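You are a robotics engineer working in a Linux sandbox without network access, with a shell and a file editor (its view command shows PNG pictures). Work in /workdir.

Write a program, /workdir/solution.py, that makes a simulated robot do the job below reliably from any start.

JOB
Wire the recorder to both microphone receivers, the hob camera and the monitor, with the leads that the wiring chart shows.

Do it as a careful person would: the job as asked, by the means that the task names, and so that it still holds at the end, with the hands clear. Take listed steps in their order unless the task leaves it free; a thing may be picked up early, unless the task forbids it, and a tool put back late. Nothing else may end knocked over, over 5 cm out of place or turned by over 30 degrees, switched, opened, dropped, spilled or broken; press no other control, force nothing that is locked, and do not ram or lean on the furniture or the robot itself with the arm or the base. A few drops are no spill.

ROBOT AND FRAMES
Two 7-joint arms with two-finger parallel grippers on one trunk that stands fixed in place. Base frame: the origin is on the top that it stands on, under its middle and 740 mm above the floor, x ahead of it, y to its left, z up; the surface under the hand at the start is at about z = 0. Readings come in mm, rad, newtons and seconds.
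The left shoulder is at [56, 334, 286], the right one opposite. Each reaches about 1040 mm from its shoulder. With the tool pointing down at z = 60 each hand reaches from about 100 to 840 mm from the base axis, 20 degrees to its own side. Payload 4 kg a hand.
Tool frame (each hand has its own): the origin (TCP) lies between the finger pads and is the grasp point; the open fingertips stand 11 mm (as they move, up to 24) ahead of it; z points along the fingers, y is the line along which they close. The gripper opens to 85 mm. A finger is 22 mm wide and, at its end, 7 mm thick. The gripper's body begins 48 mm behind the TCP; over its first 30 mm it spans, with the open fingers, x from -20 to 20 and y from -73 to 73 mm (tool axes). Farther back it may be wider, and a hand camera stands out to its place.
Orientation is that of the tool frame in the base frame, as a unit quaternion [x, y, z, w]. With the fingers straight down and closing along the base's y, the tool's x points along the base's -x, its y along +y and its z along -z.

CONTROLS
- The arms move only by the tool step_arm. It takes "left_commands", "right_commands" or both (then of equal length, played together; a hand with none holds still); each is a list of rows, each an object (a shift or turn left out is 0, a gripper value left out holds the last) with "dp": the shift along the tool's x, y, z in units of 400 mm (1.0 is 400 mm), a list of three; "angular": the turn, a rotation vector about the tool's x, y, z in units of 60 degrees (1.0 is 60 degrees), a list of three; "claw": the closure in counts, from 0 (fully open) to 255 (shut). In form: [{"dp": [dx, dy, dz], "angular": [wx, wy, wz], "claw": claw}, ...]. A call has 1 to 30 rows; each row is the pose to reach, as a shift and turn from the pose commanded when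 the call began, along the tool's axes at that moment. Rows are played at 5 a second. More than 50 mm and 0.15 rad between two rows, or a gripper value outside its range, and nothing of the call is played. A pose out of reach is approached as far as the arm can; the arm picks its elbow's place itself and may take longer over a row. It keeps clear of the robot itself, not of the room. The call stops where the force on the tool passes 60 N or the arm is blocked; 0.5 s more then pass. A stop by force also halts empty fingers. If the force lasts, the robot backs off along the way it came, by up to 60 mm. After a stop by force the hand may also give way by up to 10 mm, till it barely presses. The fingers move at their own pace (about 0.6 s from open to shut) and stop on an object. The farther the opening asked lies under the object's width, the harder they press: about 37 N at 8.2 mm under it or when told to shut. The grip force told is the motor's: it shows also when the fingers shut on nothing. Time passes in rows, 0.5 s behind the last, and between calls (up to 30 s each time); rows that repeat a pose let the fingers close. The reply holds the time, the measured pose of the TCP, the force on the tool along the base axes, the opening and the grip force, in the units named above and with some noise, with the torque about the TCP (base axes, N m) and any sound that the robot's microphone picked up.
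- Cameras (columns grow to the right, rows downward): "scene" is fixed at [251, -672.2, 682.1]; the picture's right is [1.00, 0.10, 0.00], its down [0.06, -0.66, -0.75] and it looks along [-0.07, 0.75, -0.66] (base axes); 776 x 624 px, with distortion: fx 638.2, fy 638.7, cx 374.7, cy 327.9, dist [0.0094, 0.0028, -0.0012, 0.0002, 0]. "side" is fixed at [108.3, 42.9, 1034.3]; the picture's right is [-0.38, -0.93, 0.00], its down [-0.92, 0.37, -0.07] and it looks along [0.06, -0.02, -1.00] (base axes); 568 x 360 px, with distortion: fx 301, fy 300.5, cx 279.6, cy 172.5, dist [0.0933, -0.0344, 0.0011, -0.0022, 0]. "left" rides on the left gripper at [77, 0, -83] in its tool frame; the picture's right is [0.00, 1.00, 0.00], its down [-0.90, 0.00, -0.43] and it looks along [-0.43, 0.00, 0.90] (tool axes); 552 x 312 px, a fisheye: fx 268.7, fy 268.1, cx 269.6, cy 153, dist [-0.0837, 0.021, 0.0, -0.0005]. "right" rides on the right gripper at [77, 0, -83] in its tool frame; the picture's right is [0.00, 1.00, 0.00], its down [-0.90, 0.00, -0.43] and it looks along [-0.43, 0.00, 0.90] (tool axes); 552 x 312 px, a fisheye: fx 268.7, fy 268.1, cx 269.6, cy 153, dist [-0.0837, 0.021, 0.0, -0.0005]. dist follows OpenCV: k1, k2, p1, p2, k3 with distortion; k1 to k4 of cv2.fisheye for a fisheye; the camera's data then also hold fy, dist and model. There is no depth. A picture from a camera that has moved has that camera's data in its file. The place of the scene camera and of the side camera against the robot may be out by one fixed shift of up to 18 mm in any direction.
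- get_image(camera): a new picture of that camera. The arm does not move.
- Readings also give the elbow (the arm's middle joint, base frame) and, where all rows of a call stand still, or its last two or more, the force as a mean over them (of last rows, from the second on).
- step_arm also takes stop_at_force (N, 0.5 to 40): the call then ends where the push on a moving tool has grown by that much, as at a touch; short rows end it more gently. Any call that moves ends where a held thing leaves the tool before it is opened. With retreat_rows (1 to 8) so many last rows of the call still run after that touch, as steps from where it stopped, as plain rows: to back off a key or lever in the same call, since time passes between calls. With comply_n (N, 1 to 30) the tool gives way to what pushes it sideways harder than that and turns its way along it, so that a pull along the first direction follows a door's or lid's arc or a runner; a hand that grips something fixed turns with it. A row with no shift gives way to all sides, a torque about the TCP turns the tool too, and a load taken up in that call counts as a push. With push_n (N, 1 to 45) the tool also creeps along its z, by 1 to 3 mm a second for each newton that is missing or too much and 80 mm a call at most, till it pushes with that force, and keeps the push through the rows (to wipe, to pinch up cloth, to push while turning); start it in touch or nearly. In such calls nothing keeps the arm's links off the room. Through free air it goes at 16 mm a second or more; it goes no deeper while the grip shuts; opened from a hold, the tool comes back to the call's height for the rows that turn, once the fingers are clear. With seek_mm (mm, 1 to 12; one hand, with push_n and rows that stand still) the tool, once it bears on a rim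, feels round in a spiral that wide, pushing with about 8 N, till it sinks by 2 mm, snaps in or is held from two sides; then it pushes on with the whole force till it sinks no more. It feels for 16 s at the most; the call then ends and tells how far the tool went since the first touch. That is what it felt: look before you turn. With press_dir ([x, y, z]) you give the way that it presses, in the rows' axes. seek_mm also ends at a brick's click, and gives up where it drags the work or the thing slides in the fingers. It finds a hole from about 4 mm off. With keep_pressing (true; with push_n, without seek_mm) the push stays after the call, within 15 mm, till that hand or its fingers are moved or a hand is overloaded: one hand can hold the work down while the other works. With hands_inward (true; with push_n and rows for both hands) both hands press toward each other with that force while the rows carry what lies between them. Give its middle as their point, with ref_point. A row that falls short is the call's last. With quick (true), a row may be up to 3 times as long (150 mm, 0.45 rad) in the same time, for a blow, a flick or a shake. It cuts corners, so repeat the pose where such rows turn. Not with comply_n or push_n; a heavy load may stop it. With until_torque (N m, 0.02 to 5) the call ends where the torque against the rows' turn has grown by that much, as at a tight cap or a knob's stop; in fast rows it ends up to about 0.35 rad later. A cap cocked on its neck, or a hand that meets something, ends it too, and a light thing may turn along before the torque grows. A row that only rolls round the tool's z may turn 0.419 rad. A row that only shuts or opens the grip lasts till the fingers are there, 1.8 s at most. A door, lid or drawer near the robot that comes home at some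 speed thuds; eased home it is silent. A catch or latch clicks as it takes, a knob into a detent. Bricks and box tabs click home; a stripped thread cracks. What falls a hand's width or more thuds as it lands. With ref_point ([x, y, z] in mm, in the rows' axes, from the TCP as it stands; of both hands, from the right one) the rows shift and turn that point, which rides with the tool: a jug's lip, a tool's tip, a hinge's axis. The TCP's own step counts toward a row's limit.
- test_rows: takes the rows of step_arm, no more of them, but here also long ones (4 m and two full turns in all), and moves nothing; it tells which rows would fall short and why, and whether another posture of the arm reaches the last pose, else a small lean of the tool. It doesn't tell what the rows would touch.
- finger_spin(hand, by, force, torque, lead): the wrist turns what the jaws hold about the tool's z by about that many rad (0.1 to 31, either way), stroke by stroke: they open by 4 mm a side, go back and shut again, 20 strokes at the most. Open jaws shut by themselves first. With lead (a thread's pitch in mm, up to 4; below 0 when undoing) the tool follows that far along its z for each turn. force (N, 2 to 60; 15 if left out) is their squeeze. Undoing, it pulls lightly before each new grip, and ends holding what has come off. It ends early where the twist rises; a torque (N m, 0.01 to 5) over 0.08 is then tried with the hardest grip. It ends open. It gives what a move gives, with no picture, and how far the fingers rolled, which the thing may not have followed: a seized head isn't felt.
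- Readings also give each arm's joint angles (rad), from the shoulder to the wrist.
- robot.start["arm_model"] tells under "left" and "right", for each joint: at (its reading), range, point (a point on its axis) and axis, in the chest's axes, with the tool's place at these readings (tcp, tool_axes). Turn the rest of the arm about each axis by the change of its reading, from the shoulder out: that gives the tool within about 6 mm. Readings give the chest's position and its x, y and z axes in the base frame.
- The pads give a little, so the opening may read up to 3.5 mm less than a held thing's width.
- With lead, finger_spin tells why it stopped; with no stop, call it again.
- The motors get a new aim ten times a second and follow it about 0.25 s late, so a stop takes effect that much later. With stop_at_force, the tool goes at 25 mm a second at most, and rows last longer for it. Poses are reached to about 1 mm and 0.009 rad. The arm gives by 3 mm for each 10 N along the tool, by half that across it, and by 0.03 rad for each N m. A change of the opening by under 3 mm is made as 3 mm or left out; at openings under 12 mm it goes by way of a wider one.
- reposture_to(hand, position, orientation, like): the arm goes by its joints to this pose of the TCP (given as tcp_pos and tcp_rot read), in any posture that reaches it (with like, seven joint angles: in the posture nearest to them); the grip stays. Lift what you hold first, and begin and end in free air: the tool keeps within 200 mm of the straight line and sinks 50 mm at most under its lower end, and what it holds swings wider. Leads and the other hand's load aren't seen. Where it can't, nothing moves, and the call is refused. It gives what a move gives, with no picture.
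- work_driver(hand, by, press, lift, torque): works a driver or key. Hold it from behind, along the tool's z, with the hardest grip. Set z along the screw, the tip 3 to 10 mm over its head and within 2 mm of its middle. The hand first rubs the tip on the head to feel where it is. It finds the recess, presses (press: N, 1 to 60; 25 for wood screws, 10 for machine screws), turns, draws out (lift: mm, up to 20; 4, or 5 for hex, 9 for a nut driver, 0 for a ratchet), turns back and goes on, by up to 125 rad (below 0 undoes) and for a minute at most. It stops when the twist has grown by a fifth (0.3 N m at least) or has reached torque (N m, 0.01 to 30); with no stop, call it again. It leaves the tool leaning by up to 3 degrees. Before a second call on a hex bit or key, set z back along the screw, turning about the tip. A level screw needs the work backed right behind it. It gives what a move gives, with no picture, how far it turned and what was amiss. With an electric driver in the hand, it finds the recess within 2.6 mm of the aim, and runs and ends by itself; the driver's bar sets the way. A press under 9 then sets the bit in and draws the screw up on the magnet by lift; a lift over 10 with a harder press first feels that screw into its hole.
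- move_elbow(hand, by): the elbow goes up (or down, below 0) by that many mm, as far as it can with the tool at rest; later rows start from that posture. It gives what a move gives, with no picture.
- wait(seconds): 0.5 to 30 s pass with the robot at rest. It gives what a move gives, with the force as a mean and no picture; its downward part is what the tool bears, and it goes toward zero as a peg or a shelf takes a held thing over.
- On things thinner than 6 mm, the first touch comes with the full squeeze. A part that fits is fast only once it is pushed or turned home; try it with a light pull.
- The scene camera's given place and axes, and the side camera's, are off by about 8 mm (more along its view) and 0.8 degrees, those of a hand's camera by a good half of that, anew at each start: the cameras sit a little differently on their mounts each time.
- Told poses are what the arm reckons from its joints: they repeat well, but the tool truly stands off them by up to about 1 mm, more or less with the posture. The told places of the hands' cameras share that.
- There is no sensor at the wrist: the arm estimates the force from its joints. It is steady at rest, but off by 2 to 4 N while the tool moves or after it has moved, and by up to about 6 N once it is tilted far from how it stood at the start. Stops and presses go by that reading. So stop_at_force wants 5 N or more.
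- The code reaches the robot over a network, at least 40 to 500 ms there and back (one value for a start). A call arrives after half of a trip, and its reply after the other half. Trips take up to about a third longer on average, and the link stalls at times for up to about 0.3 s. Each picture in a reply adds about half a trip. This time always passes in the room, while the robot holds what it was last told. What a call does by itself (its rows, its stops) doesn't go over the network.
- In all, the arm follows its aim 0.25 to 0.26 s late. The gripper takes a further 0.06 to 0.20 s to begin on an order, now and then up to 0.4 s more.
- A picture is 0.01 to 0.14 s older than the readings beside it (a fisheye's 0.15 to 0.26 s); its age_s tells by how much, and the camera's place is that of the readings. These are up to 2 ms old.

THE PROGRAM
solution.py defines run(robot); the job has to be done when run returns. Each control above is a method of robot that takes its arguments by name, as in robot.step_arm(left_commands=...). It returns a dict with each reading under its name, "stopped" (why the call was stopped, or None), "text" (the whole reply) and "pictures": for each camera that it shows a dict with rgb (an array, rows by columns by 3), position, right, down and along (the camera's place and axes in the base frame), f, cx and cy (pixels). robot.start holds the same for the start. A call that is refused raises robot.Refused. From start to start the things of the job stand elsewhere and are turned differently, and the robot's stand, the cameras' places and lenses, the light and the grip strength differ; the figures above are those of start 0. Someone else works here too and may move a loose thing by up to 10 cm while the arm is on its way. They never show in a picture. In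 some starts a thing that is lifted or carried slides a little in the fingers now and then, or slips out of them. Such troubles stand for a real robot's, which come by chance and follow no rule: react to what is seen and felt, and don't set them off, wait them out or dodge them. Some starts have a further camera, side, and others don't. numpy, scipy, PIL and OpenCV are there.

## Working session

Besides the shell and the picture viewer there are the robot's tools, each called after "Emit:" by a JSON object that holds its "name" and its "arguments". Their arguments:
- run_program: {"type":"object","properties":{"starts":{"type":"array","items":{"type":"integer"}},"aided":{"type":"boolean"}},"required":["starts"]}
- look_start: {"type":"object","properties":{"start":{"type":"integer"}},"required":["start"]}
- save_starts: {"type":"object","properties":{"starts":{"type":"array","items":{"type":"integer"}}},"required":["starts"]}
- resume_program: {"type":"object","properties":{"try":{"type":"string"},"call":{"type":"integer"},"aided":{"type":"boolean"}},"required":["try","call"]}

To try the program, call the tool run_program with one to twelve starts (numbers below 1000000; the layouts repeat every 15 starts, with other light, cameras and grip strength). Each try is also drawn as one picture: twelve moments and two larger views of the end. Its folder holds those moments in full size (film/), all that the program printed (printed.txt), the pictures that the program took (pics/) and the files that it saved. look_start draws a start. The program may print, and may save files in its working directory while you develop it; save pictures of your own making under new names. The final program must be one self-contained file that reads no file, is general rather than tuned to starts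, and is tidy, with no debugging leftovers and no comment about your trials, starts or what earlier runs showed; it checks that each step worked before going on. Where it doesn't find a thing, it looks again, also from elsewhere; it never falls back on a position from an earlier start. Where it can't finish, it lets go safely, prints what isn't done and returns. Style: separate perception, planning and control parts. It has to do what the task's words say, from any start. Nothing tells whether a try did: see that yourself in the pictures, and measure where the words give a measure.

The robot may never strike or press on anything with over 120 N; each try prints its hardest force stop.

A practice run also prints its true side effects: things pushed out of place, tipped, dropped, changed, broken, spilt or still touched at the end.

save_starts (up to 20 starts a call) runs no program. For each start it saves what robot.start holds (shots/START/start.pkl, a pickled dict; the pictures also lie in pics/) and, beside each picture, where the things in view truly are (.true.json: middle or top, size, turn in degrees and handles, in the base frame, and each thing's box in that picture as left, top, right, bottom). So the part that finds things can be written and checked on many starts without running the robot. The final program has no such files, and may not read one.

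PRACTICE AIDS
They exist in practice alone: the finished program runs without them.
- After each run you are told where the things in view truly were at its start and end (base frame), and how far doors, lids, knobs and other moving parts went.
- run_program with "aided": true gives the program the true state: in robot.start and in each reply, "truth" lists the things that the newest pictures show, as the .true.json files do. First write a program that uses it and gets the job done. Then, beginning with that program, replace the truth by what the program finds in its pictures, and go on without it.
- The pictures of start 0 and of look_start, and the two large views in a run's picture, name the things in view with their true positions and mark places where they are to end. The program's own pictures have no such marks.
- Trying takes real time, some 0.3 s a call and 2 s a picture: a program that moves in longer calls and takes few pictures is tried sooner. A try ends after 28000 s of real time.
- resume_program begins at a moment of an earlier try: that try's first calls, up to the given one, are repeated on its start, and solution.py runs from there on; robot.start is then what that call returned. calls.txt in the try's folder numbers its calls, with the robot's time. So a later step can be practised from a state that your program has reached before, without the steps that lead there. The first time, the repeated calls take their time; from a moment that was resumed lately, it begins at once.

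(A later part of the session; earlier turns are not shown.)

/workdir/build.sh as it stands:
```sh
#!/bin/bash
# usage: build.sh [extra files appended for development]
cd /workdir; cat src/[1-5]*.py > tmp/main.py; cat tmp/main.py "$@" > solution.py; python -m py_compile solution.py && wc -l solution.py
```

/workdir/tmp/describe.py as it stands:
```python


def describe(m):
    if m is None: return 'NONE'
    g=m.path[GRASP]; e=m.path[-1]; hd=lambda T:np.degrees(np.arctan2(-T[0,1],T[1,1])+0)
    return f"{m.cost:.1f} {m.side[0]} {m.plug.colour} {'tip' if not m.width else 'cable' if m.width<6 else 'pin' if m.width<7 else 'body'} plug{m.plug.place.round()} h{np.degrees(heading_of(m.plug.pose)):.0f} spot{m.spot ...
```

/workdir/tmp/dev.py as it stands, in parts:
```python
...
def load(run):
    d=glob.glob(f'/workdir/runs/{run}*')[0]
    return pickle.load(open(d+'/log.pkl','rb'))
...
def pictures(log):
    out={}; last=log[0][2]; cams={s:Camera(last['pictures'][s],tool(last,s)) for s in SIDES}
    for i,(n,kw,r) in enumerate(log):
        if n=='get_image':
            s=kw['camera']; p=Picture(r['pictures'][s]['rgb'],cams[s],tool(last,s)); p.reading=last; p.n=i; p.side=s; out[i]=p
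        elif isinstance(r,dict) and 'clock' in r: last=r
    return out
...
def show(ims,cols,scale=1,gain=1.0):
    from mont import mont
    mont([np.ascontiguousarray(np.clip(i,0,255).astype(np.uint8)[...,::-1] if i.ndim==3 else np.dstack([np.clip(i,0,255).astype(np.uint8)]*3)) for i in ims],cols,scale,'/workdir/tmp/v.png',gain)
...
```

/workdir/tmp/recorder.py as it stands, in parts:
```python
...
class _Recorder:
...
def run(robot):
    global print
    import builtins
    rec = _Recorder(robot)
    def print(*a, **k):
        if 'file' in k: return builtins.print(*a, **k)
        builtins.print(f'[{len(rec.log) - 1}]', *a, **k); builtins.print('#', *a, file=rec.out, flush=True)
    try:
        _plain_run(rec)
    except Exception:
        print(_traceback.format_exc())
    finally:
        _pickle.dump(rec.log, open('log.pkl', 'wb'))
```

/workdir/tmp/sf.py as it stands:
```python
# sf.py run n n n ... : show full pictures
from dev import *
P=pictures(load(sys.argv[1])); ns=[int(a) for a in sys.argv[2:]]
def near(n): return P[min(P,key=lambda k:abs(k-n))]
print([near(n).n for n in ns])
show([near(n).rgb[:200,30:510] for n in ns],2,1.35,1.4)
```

View /workdir/tmp/v.png

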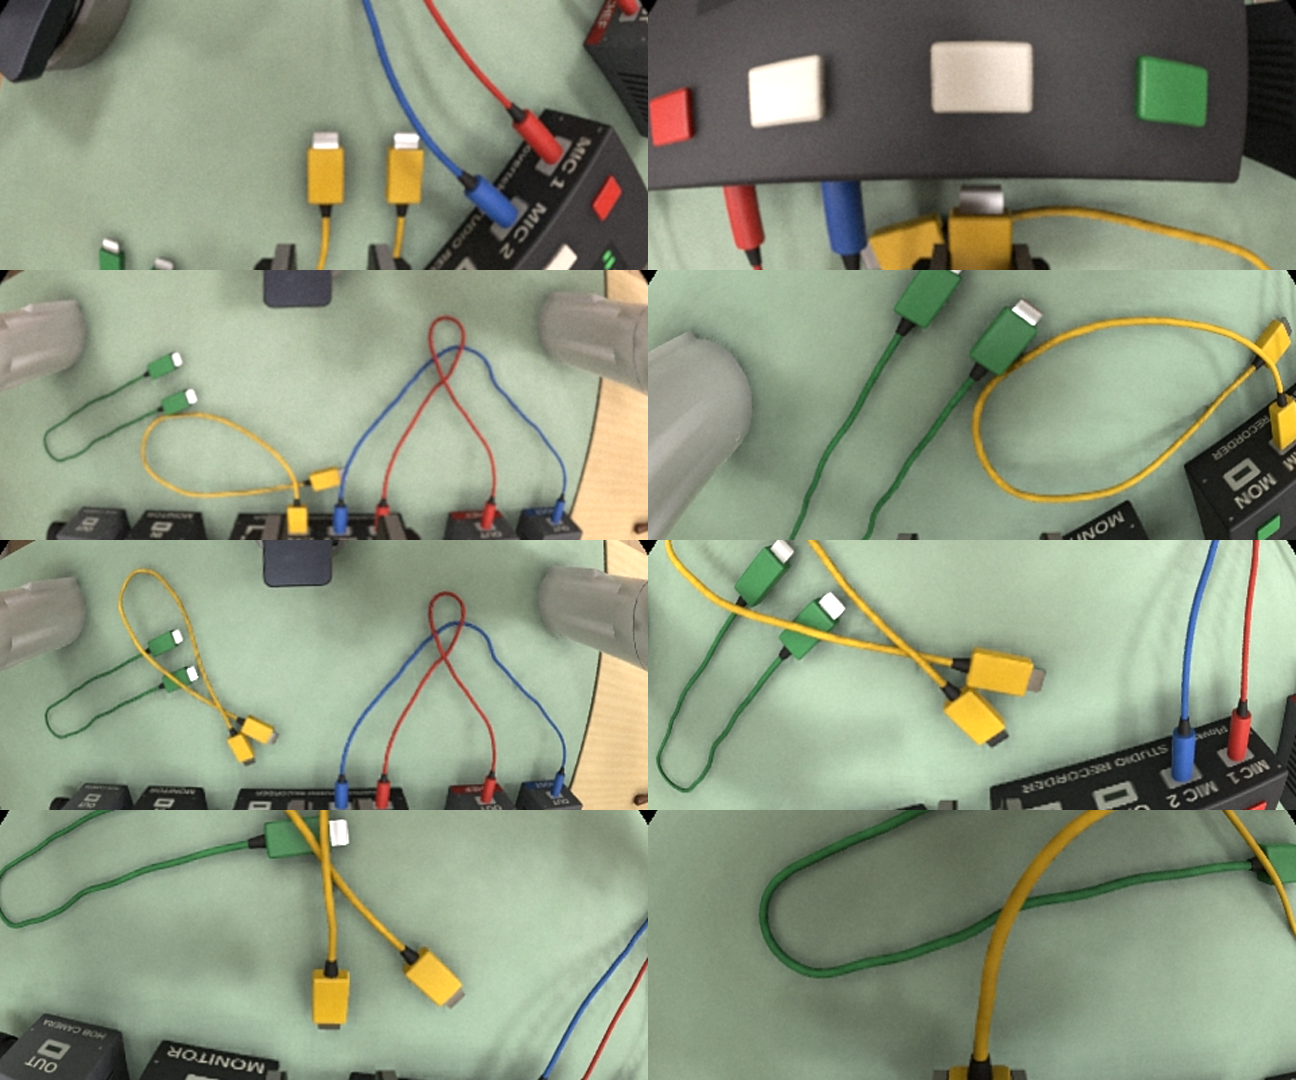

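```bash
cd /workdir/tmp; cat > sm.py <<'E'
# sm.py run:n run:n ... : centre crops
from dev import *
C={}
ims=[]
for a in sys.argv[1:]:
    r,n=a.split(':'); n=int(n)
    if r not in C: C[r]=pictures(load(r))
    P=C[r]; p=P[min(P,key=lambda k:abs(k-n))]; ims.append(p.rgb[60:312,170:370])
show(ims,4,1.7,1.5)
E
python sm.py 021_start19:278 021_start19:310 021_start24:234 021_start24:264 021_start19:269 021_start19:301 021_start24:225 021_start24:255; awk '$1+0>=222 && $1+0<=250' ../runs/021_start24/trace.txt | cut -c1-330;  awk '$1+0>=269 && $1+0<=294' ../runs/021_start19/trace.txt | cut -c1-330
```

```text
222 get_im l        
223 repost l 432.9 cpu0.7  [250.5, -191.8, 121.3] [-1.2, -0.8, -1.0] 16.0  
224 wait r 434.1   [299.9, -660.1, 400.2] [2.1, 0.6, 0.4] 26.5  
225 get_im l        
226 step_a l 436.5 cpu0.7  [250.3, -191.6, 121.2] [-1.2, -0.7, -0.9] 34.0  
227 test_r l       {'every row is in reach': ''} every row is in reach
228 step_a l 438.6   [257.0, -193.1, 41.6] [-1.0, -1.0, 0.7] 34.0  
229 step_a l 440.8  {'stop_at_force': 6} [257.1, -194.1, 25.7] [-0.9, -1.6, 0.8] 34.0 {'stopped in row 6 (left hand)': 'the force on the tool changed by as much as was asked; the commanded pose now lies on the '} 
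230 step_a l 441.9   [257.4, -193.0, 26.4] [-0.9, -1.9, 0.1] 34.0  
231 step_a l 443.3   [257.3, -193.1, 26.4] [-0.8, -2.0, 0.1] 20.8  
232 step_a l 452.4  {'stop_at_force': 15} [277.1, -309.7, 63.8] [-0.2, -0.8, -0.9] 20.8  
233 wait r 453.7   [299.9, -660.2, 400.2] [2.0, 0.7, 0.5] 26.5  
234 get_im l        
235 step_a l 456.5  {'stop_at_force': 7} [297.0, -310.4, 64.2] [-1.1, -3.6, -0.3] 20.8 {'stopped in row 8 (left hand)': 'the force on the tool changed by as much as was asked; the commanded pose now lies on the '} 
236 step_a l 473.8  {'push_n': 30, 'seek_mm': 5} [297.0, -311.8, 63.8] [-9.9, 0.6, -4.1] 20.8 {'the left tool went since the first touch': '[0.4, -1.6, 0.0]'} 
237 step_a l 476.7  {'stop_at_force': 30} [304.9, -312.0, 64.8] [-2.4, 0.2, 0.0] 21.2 {'stopped in row 10 (left hand)': 'the force on the tool changed by as much as was asked; the commanded pose now lies on the '} 
238 step_a l 478.8   [277.7, -310.6, 63.1] [0.0, -1.6, 0.3] 21.2  
239 step_a l 481.1  {'stop_at_force': 7} [302.7, -311.2, 63.6] [-1.6, -1.1, 2.1] 21.2 {'stopped in row 8 (left hand)': 'the force on the tool changed by as much as was asked; the commanded pose now lies on the '} 
240 step_a l 483.7  {'stop_at_force': 30} [304.3, -310.5, 64.5] [-2.8, 0.5, 1.8] 21.2 {'stopped in row 9 (left hand)': 'the force on the tool changed by as much as was asked; the commanded pose now lies on the '} 
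241 step_a l 485.8   [278.2, -311.4, 63.2] [0.1, 0.0, -1.4] 21.2  
242 step_a l 488.1  {'stop_at_force': 7} [304.0, -311.0, 63.7] [-5.2, -0.6, 0.9] 21.2  
243 step_a l 490.2   [282.1, -310.5, 62.6] [0.1, -0.4, -0.2] 21.2  
244 step_a l 491.3   [277.4, -311.8, 63.7] [-0.6, -1.5, -1.0] 21.2  
245 step_a l 495.6  {'stop_at_force': 15} [255.5, -270.7, 88.0] [-0.6, -1.0, -0.9] 21.2  
246 step_a l 499.6  {'stop_at_force': 7} [256.0, -271.0, 26.5] [-0.6, -1.4, 2.8] 21.2  
247 step_a l 500.9   [255.9, -270.6, 25.7] [-1.1, -2.0, 1.8] 32.8  
248 step_a l 502.6   [255.3, -269.9, 124.8] [0.8, -1.4, -0.5] 33.2  
249 repost l 504.2   [338.0, -199.5, 262.6] [-0.3, -2.2, -0.2] 33.2  
250 repost l 505.7   [160.8, -185.7, 302.7] [-0.7, -0.5, -0.8] 33.2  
269 get_im l        
270 step_a l 550.9 cpu1.0  [254.0, -118.9, 120.9] [-1.8, -0.6, 0.8] 32.8  
271 test_r l       {'every row is in reach': ''} every row is in reach
272 step_a l 553.1   [257.9, -117.6, 40.8] [0.9, 1.5, 0.4] 32.8  
273 step_a l 555.2  {'stop_at_force': 6} [258.0, -118.3, 23.9] [0.3, 0.9, 2.7] 32.8 {'stopped in row 6 (left hand)': 'the force on the tool changed by as much as was asked; the commanded pose now lies on the '} 
274 step_a l 556.4   [258.2, -116.9, 25.1] [0.6, 0.1, 1.3] 32.8  
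275 step_a l 557.9   [258.2, -117.0, 25.1] [0.6, 0.1, 1.3] 20.9  
276 step_a l 570.0  {'stop_at_force': 15} [274.2, -308.3, 61.3] [1.2, -0.5, 1.2] 20.9  
277 wait r 571.3   [300.2, -659.8, 400.3] [1.2, 1.0, -1.7] 32.8  
278 get_im l        
279 step_a l 573.9  {'stop_at_force': 7} [291.3, -307.9, 61.8] [-1.2, 2.1, 0.5] 20.9 {'stopped in row 7 (left hand)': 'the force on the tool changed by as much as was asked; the commanded pose now lies on the '} 
280 step_a l 591.5  {'push_n': 30, 'seek_mm': 5} [294.4, -309.7, 62.7] [-6.8, -7.8, -2.2] 20.9 {'the left tool went since the first touch': '[1.2, -0.5, -0.2]'} 
281 step_a l 594.3  {'stop_at_force': 30} [295.7, -310.1, 64.2] [-2.2, 1.5, 0.7] 20.9 {'stopped in row 10 (left hand)': 'the force on the tool changed by as much as was asked; the commanded pose now lies on the '} 
282 step_a l 596.2   [274.3, -310.2, 62.5] [-0.4, -0.1, 1.5] 20.9  
283 step_a l 598.7  {'stop_at_force': 7} [293.7, -310.0, 62.8] [-2.3, 0.3, 0.7] 20.9 {'stopped in row 8 (left hand)': 'the force on the tool changed by as much as was asked; the commanded pose now lies on the '} 
284 step_a l 616.1  {'push_n': 30, 'seek_mm': 5} [293.7, -308.9, 62.7] [-8.6, 3.4, 2.9] 20.9 {'the left tool went since the first touch': '[-0.1, 1.3, -0.1]'} 
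285 step_a l 618.6  {'stop_at_force': 30} [294.5, -308.2, 63.0] [-1.1, 2.6, 2.0] 20.9 {'stopped in row 9 (left hand)': 'the force on the tool changed by as much as was asked; the commanded pose now lies on the '} 
286 step_a l 620.3   [274.5, -310.6, 62.6] [1.1, 1.3, 0.9] 20.9  
287 step_a l 622.4  {'stop_at_force': 7} [292.5, -310.3, 62.6] [-0.8, 2.4, 2.9] 20.9 {'stopped in row 7 (left hand)': 'the force on the tool changed by as much as was asked; the commanded pose now lies on the '} 
288 step_a l 639.8  {'push_n': 30, 'seek_mm': 5} [295.4, -308.7, 62.6] [-5.8, -8.3, -0.2] 20.9 {'the left tool went since the first touch': '[1.5, 1.5, 0.0]'} 
289 step_a l 642.2  {'stop_at_force': 30} [296.4, -308.9, 63.4] [-1.2, -0.6, 2.6] 20.9 {'stopped in row 9 (left hand)': 'the force on the tool changed by as much as was asked; the commanded pose now lies on the '} 
290 step_a l 644.1   [274.4, -309.9, 62.4] [1.4, -1.9, -0.1] 20.9  
291 step_a l 648.6  {'stop_at_force': 15} [255.2, -265.8, 87.4] [-0.2, 0.2, 0.9] 20.9  
292 step_a l 652.6  {'stop_at_force': 7} [255.6, -265.5, 24.8] [1.6, 1.3, 2.6] 20.9  
293 step_a l 653.9   [255.6, -265.5, 24.7] [1.4, 1.3, 2.8] 32.8  
294 step_a l 655.7   [255.0, -265.2, 125.1] [0.0, 0.2, 1.0] 32.8  
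```

View /workdir/tmp/v.png

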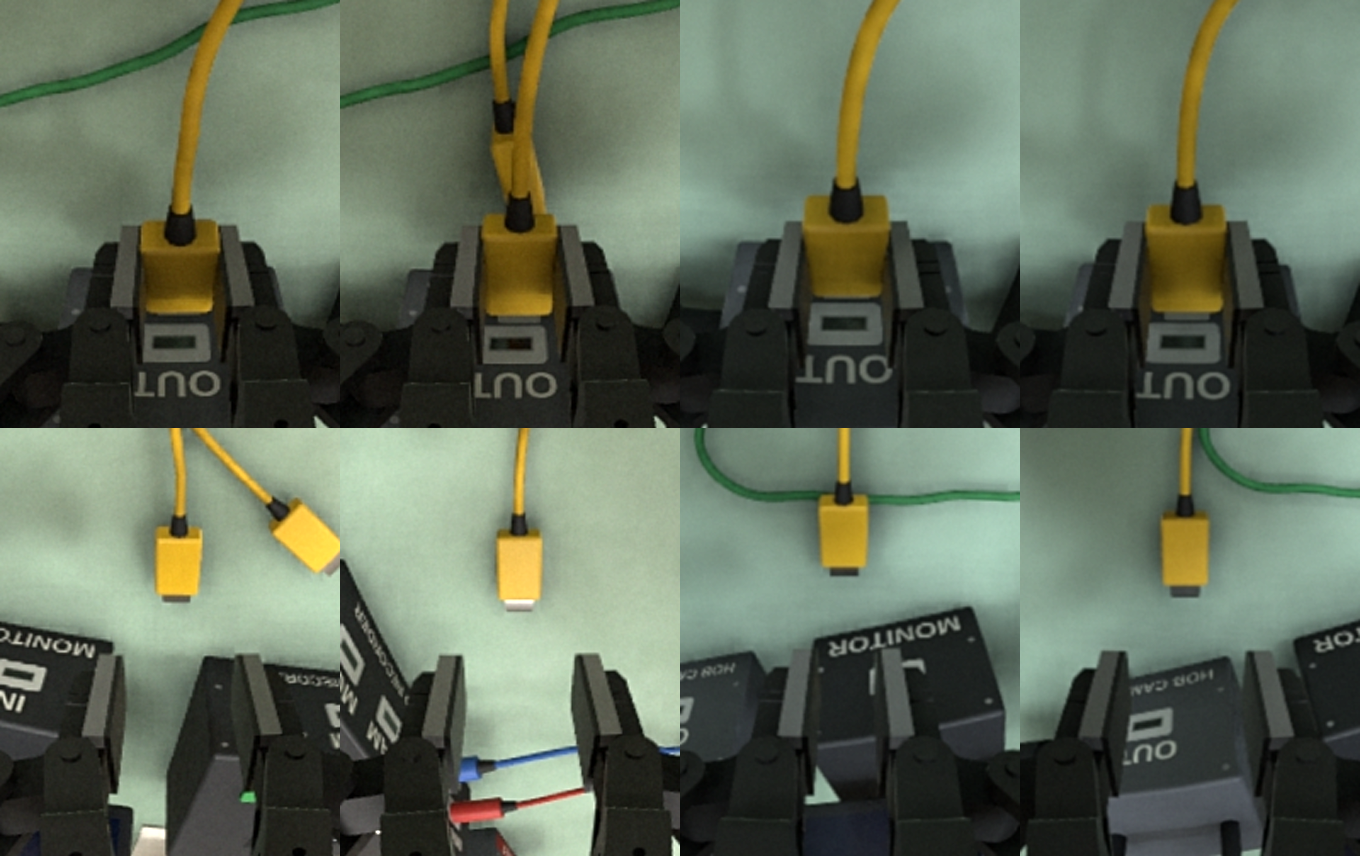

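```bash
cd /workdir/tmp; cat t10.py; grep -h -A4 "in hand" ../runs/019*/trace.txt | head -20
```

```text
from dev import *
import re
for run in sys.argv[1:]:
    L=load(run); P=pictures(L); PP=list(P.values())
    N=name_sockets(locate_sockets([s for p in PP[:10] for s in find_plates(p)])); measure_ground(PP[:10],N)
    lines=open(glob.glob(f'/workdir/runs/{run}*/printed.txt')[0]).read().split('\n')
    for k,l in enumerate(lines):
        if ' -> ' in l and 'plug[' in l: last=l
        if 'in hand' in l:
            i=int(l[1:l.index(']')]); c=re.search('red|blue|yellow|green',last)[0]; n=re.search(r'-> ([A-Z][A-Z 12]*) h',last)[1]
            p=P[i]; s=N[n]; sh=s.shape; before=s.pose@shift(-BODY_HALF-sh.tip_length-STAND_OFF)
            st=tint(p.rgb,p.camera.ground,c)
            pose,u=fit_body(p,st,sh,before,lambda v:shift(v[0],v[1])@turn('y',v[2]/17),margins=(7,4,4)); d=inverse(before)@pose
            nxt=[x for x in lines[k+1:k+3]]
            print(run,i,c,n,d[:2,3].round(1),f'pitch {np.degrees(np.arcsin(-d[2,0])):.1f} u{u:.2f} |',' '.join(re.sub(r'\[\d+\] +','',x) for x in nxt))
#    in hand -0.7222909493505085
76 step_a r 135.2  {'stop_at_force': 7} [271.4, 39.2, 60.7] [1.1, 0.9, -1.9] 14.7 {'stopped in row 7 (right hand)': 'the force on the tool changed by as much as was asked; the commanded pose now lies on the '} 
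#    touch [-23.9   0.3  -0.9]
77 step_a r 139.4  {'push_n': 30, 'seek_mm': 5} [297.6, 39.2, 61.1] [0.0, 0.0, -2.5] 14.7 {'the right tool went since the first touch': '[18.5, -0.2, 0.1]', 'heard': 'snap', 'stopped in row 10 (right hand)': 'it sank and bears again, or is held from two sides; the commanded pose is now the measured'} 
#    seek [ 2.3  0.3 -0.5] 1.0 True
--
#    in hand 2.1821014765313294
99 step_a r 185.3  {'stop_at_force': 7} [285.1, 345.3, 59.2] [5.5, 1.4, -4.4] 14.7 {'stopped in row 10 (right hand)': 'the force on the tool changed by as much as was asked; the commanded pose now lies on the '} 
#    touch [-13.2  -0.2  -0.9]
100 step_a r 195.3  {'push_n': 30, 'seek_mm': 5} [299.9, 345.1, 59.0] [0.5, 0.8, -0.3] 14.7 {'right hand out of reach, approached as far as the arm can': 'row 10 (row 10: joint 4 at its end (1 is at the shoulder); short by 0.0 mm and 0.0 rad)', 'the right tool went since the first touch': '[12.4, 0.0, -0.4]', 'heard': 'snap', 'stopped in row 10 (right hand)': 'it sank and bears again, or is held from two sides; the commanded pose is now the measured'} 
#    seek [ 1.6 -0.4 -1.1] 3.2 True
--
#    in hand 0.9758476211173388
125 step_a r 249.6  {'stop_at_force': 7} [277.5, 225.0, 61.3] [-1.3, 2.1, -1.3] 14.7 {'stopped in row 9 (right hand)': 'the force on the tool changed by as much as was asked; the commanded pose now lies on the '} 
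#    touch [-17.4  -0.1  -0.7]
126 step_a r 253.6  {'push_n': 30, 'seek_mm': 5} [297.2, 225.3, 61.5] [-1.6, 2.6, -0.7] 14.7 {'the right tool went since the first touch': '[18.6, 0.3, 0.0]', 'heard': 'snap', 'stopped in row 10 (right hand)': 'it sank and bears again, or is held from two sides; the commanded pose is now the measured'} 
#    seek [ 2.3  0.2 -0.5] 1.1 True
--
#    in hand 1.200784105506898
150 step_a r 299.0  {'stop_at_force': 7} [278.5, 87.0, 59.7] [2.3, 1.7, -1.4] 14.7 {'stopped in row 8 (right hand)': 'the force on the tool changed by as much as was asked; the commanded pose now lies on the '} 
```

```bash
cd /workdir/tmp; python t10.py 019_start15 019_start3 020_start2 020_start5 021_start16 021_start24 021_start19 021_start21 2>&1 | cut -c1-150 | sed 's/^0.._start//'
```

```text
15 75 blue MIC 2 [-0.9  0.2] pitch -3.0 u0.09 | touch [-23.9   0.3  -0.9] seek [ 2.3  0.3 -0.5] 1.0 True
15 98 blue HOST [1.7 0.1] pitch -9.2 u0.18 | touch [-13.2  -0.2  -0.9] seek [ 1.6 -0.4 -1.1] 3.2 True
15 124 red CHEF [ 0.8 -0.1] pitch -3.2 u0.17 | touch [-17.4  -0.1  -0.7] seek [ 2.3  0.2 -0.5] 1.1 True
15 149 red MIC 1 [1.1 0.2] pitch -2.3 u0.12 | touch [-20.3   0.2  -0.5] seek [ 2.2  0.5 -0.6] 1.0 True
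15 172 yellow CAM [ 1.1 -0.1] pitch 5.1 u0.16 | touch [-8.5  0.9 -0.6] seek [ 0.9  0.3 -0.4] 1.4 True
15 220 yellow CAMERA [-0.3  0. ] pitch 8.0 u0.17 | touch [-9.   0.1 -0.8] seek [ 0.1 -1.4 -0.3] 1.7 True
15 247 green MONITOR [0.8 0.5] pitch 2.8 u0.12 | touch [-4.5 -0.3 -1. ] seek [ 1.4 -0.6 -0.6] 1.3 True
15 273 green MON [1.  0.4] pitch 5.0 u0.13 | touch [-5.2  0.1 -1. ] seek [ 0.3  0.8 -0.4] 1.5 True
3 77 blue MIC 2 [-0.3 -0.3] pitch -2.7 u0.09 | touch [-20.7   0.6  -0.4] seek [ 3.6  1.1 -0.8] 1.1 True
3 100 blue HOST [-7.8 -1.3] pitch -46.4 u0.44 | touch [-13.1   0.1   0.1] seek [17.4 -0.1  2.1] 5.9 False
3 132 blue HOST [1.3 0.3] pitch 3.7 u0.17 | touch [-26.1   0.9  -0.3] seek [-18.8  -1.7   4.8] 1.7 False
3 172 blue HOST [-2.1  0.2] pitch -2.6 u0.18 | touch [-30.4   0.7   0.3] seek [-23.1  -5.    3.7] 1.8 False
3 209 red CHEF [1.7 0.1] pitch -4.4 u0.18 | touch [-14.3  -0.1  -0.9] seek [ 2.8  0.8 -1. ] 2.7 True
3 235 red MIC 1 [ 0.1 -0. ] pitch -0.2 u0.18 | touch [-12.2   0.6  -0.5] seek [-7.3  3.5 -1.2] 5.4 False
3 268 yellow CAMERA [ 1.7 -1.3] pitch 5.3 u0.17 | touch [-6.9 -0.5 -0.3] seek [ 0.4 -2.1 -0.4] 2.6 True
3 292 yellow CAM [ 4.5 -0.3] pitch 3.0 u0.13 | touch [-9.7  0.8 -1.9] seek [-0.7  1.5 -1.7] 0.7 True
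3 315 green MONITOR [ 2.5 -0.6] pitch 4.2 u0.12 | touch [-5.3  0.2 -0.5] seek [ 0.9 -0.4 -0.5] 1.9 True
3 357 green MON [ 1.8 -0.4] pitch 3.0 u0.09 | touch [-5.7  0.6 -0.7] seek [ 1.5  0.9 -0.7] 1.2 True
2 83 blue MIC 2 [-0.3  0.4] pitch -0.9 u0.10 | touch [-15.   -0.3  -0.5] push [10.3 -0.  -1.8] True
2 105 blue HOST [1.  0.8] pitch -2.2 u0.15 | touch [-12.9  -0.4  -0.7] push [ 8.9  0.1 -1.8] True
2 131 red MIC 1 [0.6 1.1] pitch -1.3 u0.12 | touch [-15.8  -0.1  -0.2] push [ 9.   0.1 -2. ] True
2 175 red CHEF [0.8 0.2] pitch -3.4 u0.16 | touch [-13.    0.   -1.5] push [10.1  0.4 -2.2] True
2 200 yellow CAM [ 0.4 -0.4] pitch -20.4 u0.17 | touch [-9.4 -0.4 -0.7] seek [-1.2 -0.2 -0.9] 1.2 True
2 234 yellow CAMERA [3.6 0.9] pitch 6.1 u0.15 | touch [-6.5 -1.1 -0.7] seek [ 0.1 -1.8 -0.8] 2.4 True
2 258 green MONITOR [ 0.8 -0.1] pitch 3.1 u0.10 | touch [-4.2 -0.7 -1. ] seek [ 3.  -1.  -0.7] 2.0 True
2 283 green MON [ 2.7 -0.5] pitch 4.1 u0.09 | touch [-5.9 -0.2 -1. ] seek [-4.   0.3 -2. ] 1.7 False
5 93 blue HOST [ 2.5 -0.2] pitch -8.8 u0.18 | touch [-10.4  -0.   -0.3] push [ 7.1 -0.  -1.9] True
5 137 blue MIC 2 [ 1.1 -1.3] pitch -1.7 u0.12 | touch [-17.8   0.4  -0.7] push [ 5.4  0.2 -1.4] True
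5 169 red CHEF [ 1.4 -0.5] pitch -0.0 u0.15 | touch [-7.8  0.3 -0.7] push [ 8.9  0.1 -1.1] True
5 218 red MIC 1 [ 2.  -2.2] pitch -2.2 u0.14 | touch [-26.6  -0.5   0. ] seek [ 3.2  0.7 -0.5] 1.9 True
5 245 yellow CAM [ 0.1 -0.6] pitch -19.8 u0.14 | touch [-6.9  0.4 -1. ] seek [-5.1  0.6 -0.5] 2.4 False
5 282 yellow CAMERA [2.2 0.2] pitch 1.7 u0.15 | touch [-5.2  0.7 -0.6] seek [ 1.9  0.5 -0.3] 1.1 True
5 307 green MONITOR [0.6 0.1] pitch 2.3 u0.12 | touch [-4.2  0.2 -0.8] seek [-2.8  1.4  0.2] 2.2 False
5 334 green MON [ 0.9 -0.6] pitch 1.5 u0.12 | touch [-6.6 -0.5 -0.9] seek [ 1.6  0.9 -0.8] 0.8 True
16 75 blue MIC 2 [0.3 1.4] pitch -3.3 u0.09 | touch [-14.5   0.2  -1. ] push [ 2.4 -0.  -1.5] True
16 98 blue HOST [-0.9  1.1] pitch -6.3 u0.14 | touch [-9.8 -0.2 -1. ] push [ 2.2  0.  -0.7] True
16 124 red CHEF [0.4 2.2] pitch -4.4 u0.16 | touch [-14.4  -0.1  -0.6] push [ 1.8  0.  -1.7] True
16 169 red MIC 1 [0.1 1.8] pitch -3.0 u0.13 | touch [-23.2  -0.   -1.1] seek [ 2.3  0.1 -1.3] 1.0 True
16 192 yellow CAM [-1.3 -0.2] pitch -21.0 u0.18 | touch [-5.7 -0.1 -0.5] seek [1.1 0.3 0.1] 1.9 True
16 223 yellow CAMERA [ 2.7 -0.8] pitch 5.9 u0.13 | touch [-7.7 -0.1 -0.9] seek [ 0.8 -1.5 -0.8] 1.4 True
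16 249 green MONITOR [2.  0.1] pitch 3.7 u0.09 | touch [-9.6 -0.2 -0.7] seek [-0.3 -1.1 -0.3] 1.6 True
16 274 green MON [2.1 1.1] pitch 2.5 u0.09 | touch [-9.6  0.6 -0.6] seek [-0.1 -0.8 -0.2] 1.1 True
24 76 blue HOST [1.4 0.2] pitch -9.8 u0.17 | touch [-27.    0.2  -0.3] seek [ 9.1  1.8 -0.8] 1.1 True
24 101 blue MIC 2 [ 3.9 -0.3] pitch -4.8 u0.09 | touch [-27.8  -0.2  -0.4] seek [ 1.3 -0.7 -1.4] 0.9 True
24 124 red CHEF [ 2.5 -0.9] pitch -4.7 u0.17 | touch [-23.7   0.1  -0.7] seek [ 1.  -0.5 -0.9] 0.6 True
24 167 red MIC 1 [-0.6 -0.4] pitch -0.5 u0.11 | touch [-12.9  -0.1  -0.9] push [10.5 -0.5 -1.9] True
24 195 yellow CAM [6.1 3.5] pitch 7.0 u0.13 | touch [-11.8   0.4  -1.2] seek [-2.  -0.8 -2.8] 0.8 True
24 234 yellow CAMERA [1.4 1.9] pitch 10.2 u0.09 | touch [-3.6 -0.7  0.8] seek [-3.6 -2.1  0.4] 3.4 False
24 264 yellow CAMERA [-0.3  2.7] pitch 4.5 u0.11 | touch [-4.  -1.3 -0.7] seek [ 2.4 -1.9 -0.7] 2.1 True
24 303 green MON [-1.2 -2.2] pitch -20.2 u0.19 | touch [-8.7 -0.3  0. ] seek [-0.7  0.3 -0.7] 1.8 True
24 335 green MONITOR [0.3 2.3] pitch 2.8 u0.11 | touch [-5.9 -1.1 -0.6] seek [ 0.9 -1.9 -0.3] 2.9 True
19 79 blue MIC 2 [0.2 0.4] pitch -1.6 u0.08 | touch [-16.7   0.2  -0.5] push [ 0.6  0.5 -1.5] True
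19 102 blue HOST [0.4 1.3] pitch -1.4 u0.16 | touch [-18.5   0.4  -0.8] push [ 2.9  1.1 -1.5] True
19 128 red MIC 1 [ 2.  -0.1] pitch -1.9 u0.15 | touch [-30.4  -0.8  -1.1] seek [-1.9  0.5 -0.9] 1.4 True
19 172 red CHEF [-0.1  1.2] pitch -2.1 u0.16 | touch [-17.7   0.9  -0.4] push [ 2.4  0.9 -0.9] True
19 195 yellow CAM [ 1.4 -1.9] pitch -23.3 u0.23 | setback the plug has shifted in the fingers The yellow lead: the plug has shifted in the fi
19 217 yellow CAM [0.1 1.1] pitch 5.4 u0.17 | touch [-8.1 -0.4 -0.7] seek [-0.1 -0.1 -1.2] 0.6 True
19 278 yellow CAMERA [ 1.2 -0.6] pitch 13.5 u0.14 | touch [-5.7 -0.1 -0.3] seek [-2.6 -1.9  0.6] 0.9 False
19 310 yellow CAMERA [-0.3  0. ] pitch 3.9 u0.16 | touch [-8.2  0.3 -1. ] seek [ 1.1 -1.8 -0.8] 1.5 True
19 335 green MONITOR [ 0.9 -0.1] pitch 3.5 u0.12 | touch [-4.9 -1.  -1.1] seek [ 1.4 -1.5 -0.3] 2.2 True
19 360 green MON [0.1 0.4] pitch 2.7 u0.10 | touch [-8.7  0.1 -0.6] seek [ 1.2 -0.1 -0.2] 1.7 True
19 436 yellow CAM [3.6 0.5] pitch -16.7 u0.15 | touch [-14.6   0.2  -0.8] seek [-5.1  0.  -0.3] 1.1 True
21 99 blue HOST [3.4 0. ] pitch -4.8 u0.09 | touch [-12.3  -0.1  -0.3] push [ 6.5 -0.3 -1.7] True
21 126 blue MIC 2 [-1.1 -0.8] pitch -2.1 u0.11 | touch [-20.   -0.5  -0.9] push [ 4.9 -0.4 -1.5] True
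21 159 red CHEF [ 2.6 -0.3] pitch -1.3 u0.16 | touch [-14.3   0.1  -0.2] push [ 5.9  0.  -1.4] True
21 216 red MIC 1 [ 4.3 -1.9] pitch -4.1 u0.11 | touch [-28.5  -0.6   0.5] seek [ 1.9  0.3 -1.4] 1.1 True
21 243 yellow CAM [-1.3  0.3] pitch -18.1 u0.18 | touch [-10.2   0.5  -0.7] seek [-1.7  0.5 -0.1] 1.3 True
21 379 yellow CAMERA [1.6 0.3] pitch 5.5 u0.12 | touch [-3.8  0.  -0.8] seek [ 2.7  0.1 -0.1] 1.2 True
21 622 green MON [ 8.9 -3.4] pitch -19.7 u0.26 | touch [-20.2   0.3  -0.5] seek [-6.2  0.5 -1.3] 1.8 True
21 653 green MONITOR [2.7 0.4] pitch 2.6 u0.12 | touch [-9.  -0.1 -0.1] seek [ 0.   0.2 -0.4] 0.3 True
```

```bash
cd /workdir/tmp; grep -n "plan" ../runs/021_start21/printed.txt | sed -n 6,18p | cut -c1-150; python sf.py 021_start21 226 258 274 336 360 395 423 612
```

```text
24:[201] plan 3.7 l red body plug[ 82. 522.] h-109 spot[ 83. 525.] hand-109 tilt10 open28 -> MIC 1 h-0
30:[227] plan 2.9 r yellow body plug[245. 253.] h112 spot[247. 249.] hand-68 tilt-5 open34 -> CAM h180
36:[266] plan 15.0 l yellow cable plug[289. 278.] h87 spot[289.  53.] hand10 tilt10 open20 -> [164. -68.] h10
39:[283] plan 15.3 r yellow cable plug[289. 278.] h87 spot[283.  52.] hand-11 tilt0 open29 -> [113.  52.] h-11
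42:[304] plan 15.8 l yellow cable plug[289. 278.] h83 spot[264.  50.] hand26 tilt0 open29 -> [117. -35.] h26
45:[320] plan NONE
46:[328] plan 15.8 r yellow cable plug[290. 276.] h86 spot[234.  56.] hand-29 tilt0 open20 -> [ 69. 100.] h-29
48:[360] plan 2.3 r yellow body plug[237. 178.] h-14 spot[233. 179.] hand-14 tilt10 open34 -> CAMERA h-0
54:[423] plan NONE
55:[459] plan NONE
63:[487] plan 4.6 r yellow tip plug[138. 125.] h31 spot[125. 146.] hand31 tilt0 open0 -> [139. 123.] h31
65:[503] plan 3.2 r yellow tip plug[147. 109.] h38 spot[132. 129.] hand38 tilt0 open0 -> [148. 107.] h38
67:[514] plan 3.2 r yellow tip plug[157.  96.] h38 spot[141. 116.] hand-7 tilt0 open0 -> [158.  95.] h-7
[227, 254, 274, 336, 360, 398, 423, 612]
```

View /workdir/tmp/v.png

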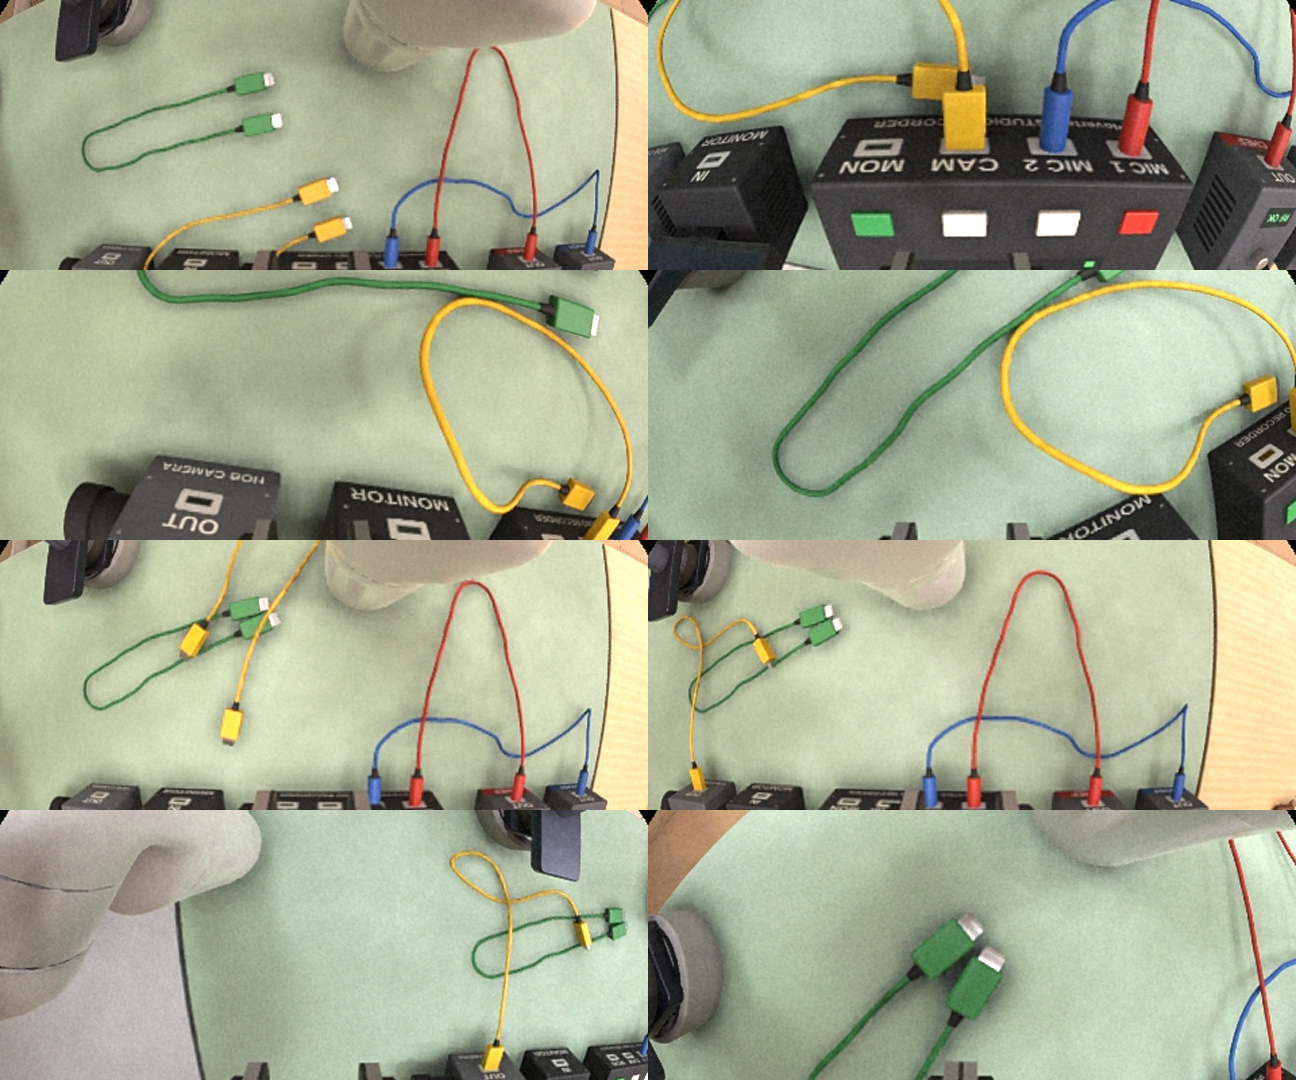

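```bash
cd /workdir; python - <<'E'
p='tmp/recorder.py'; s=open(p).read()
s=s.replace('''        builtins.print(f'[{len(rec.log) - 1}]', *a, **k); builtins.print('#', *a, file=rec.out, flush=True)''',
'''        if not str(a[0]).startswith((' ', 'plan')): builtins.print(f'[{len(rec.log) - 1}]', *a, **k)
        builtins.print('#', *a, file=rec.out, flush=True); builtins.print(f'[{len(rec.log) - 1}]', *a, file=debug, flush=True)''')
s=s.replace("    rec = _Recorder(robot)\n","    rec = _Recorder(robot); debug = open('debug.txt', 'w')\n")
open(p,'w').write(s)
E
cat > tmp/pr.sh <<'E'
#!/bin/bash
# short log of runs: pr.sh 019_start3 ...
for r in "$@"; do for d in /workdir/runs/$r; do echo "== $(basename $d)"; f=$d/debug.txt; [ -f $f ] || f=$d/printed.txt
grep -v -e "inspect.* -\?[012]\.[0-9]*\(e-[0-9]*\)\?$" -e "   touch" -e "^\[[0-9]*\] plan [0-9]" -e "in hand -\?[0-4]\." -e "True$" -e "   setback" $f | sed -E 's/([0-9]\.[0-9])[0-9]+/\1/; s/ spot\[[^]]*\]//; s/ +/ /g; s/\. / /g; s/\.\]/]/g' | cut -c1-200; done; done
E
./build.sh tmp/describe.py tmp/recorder.py
```

```text
1885 solution.py
```

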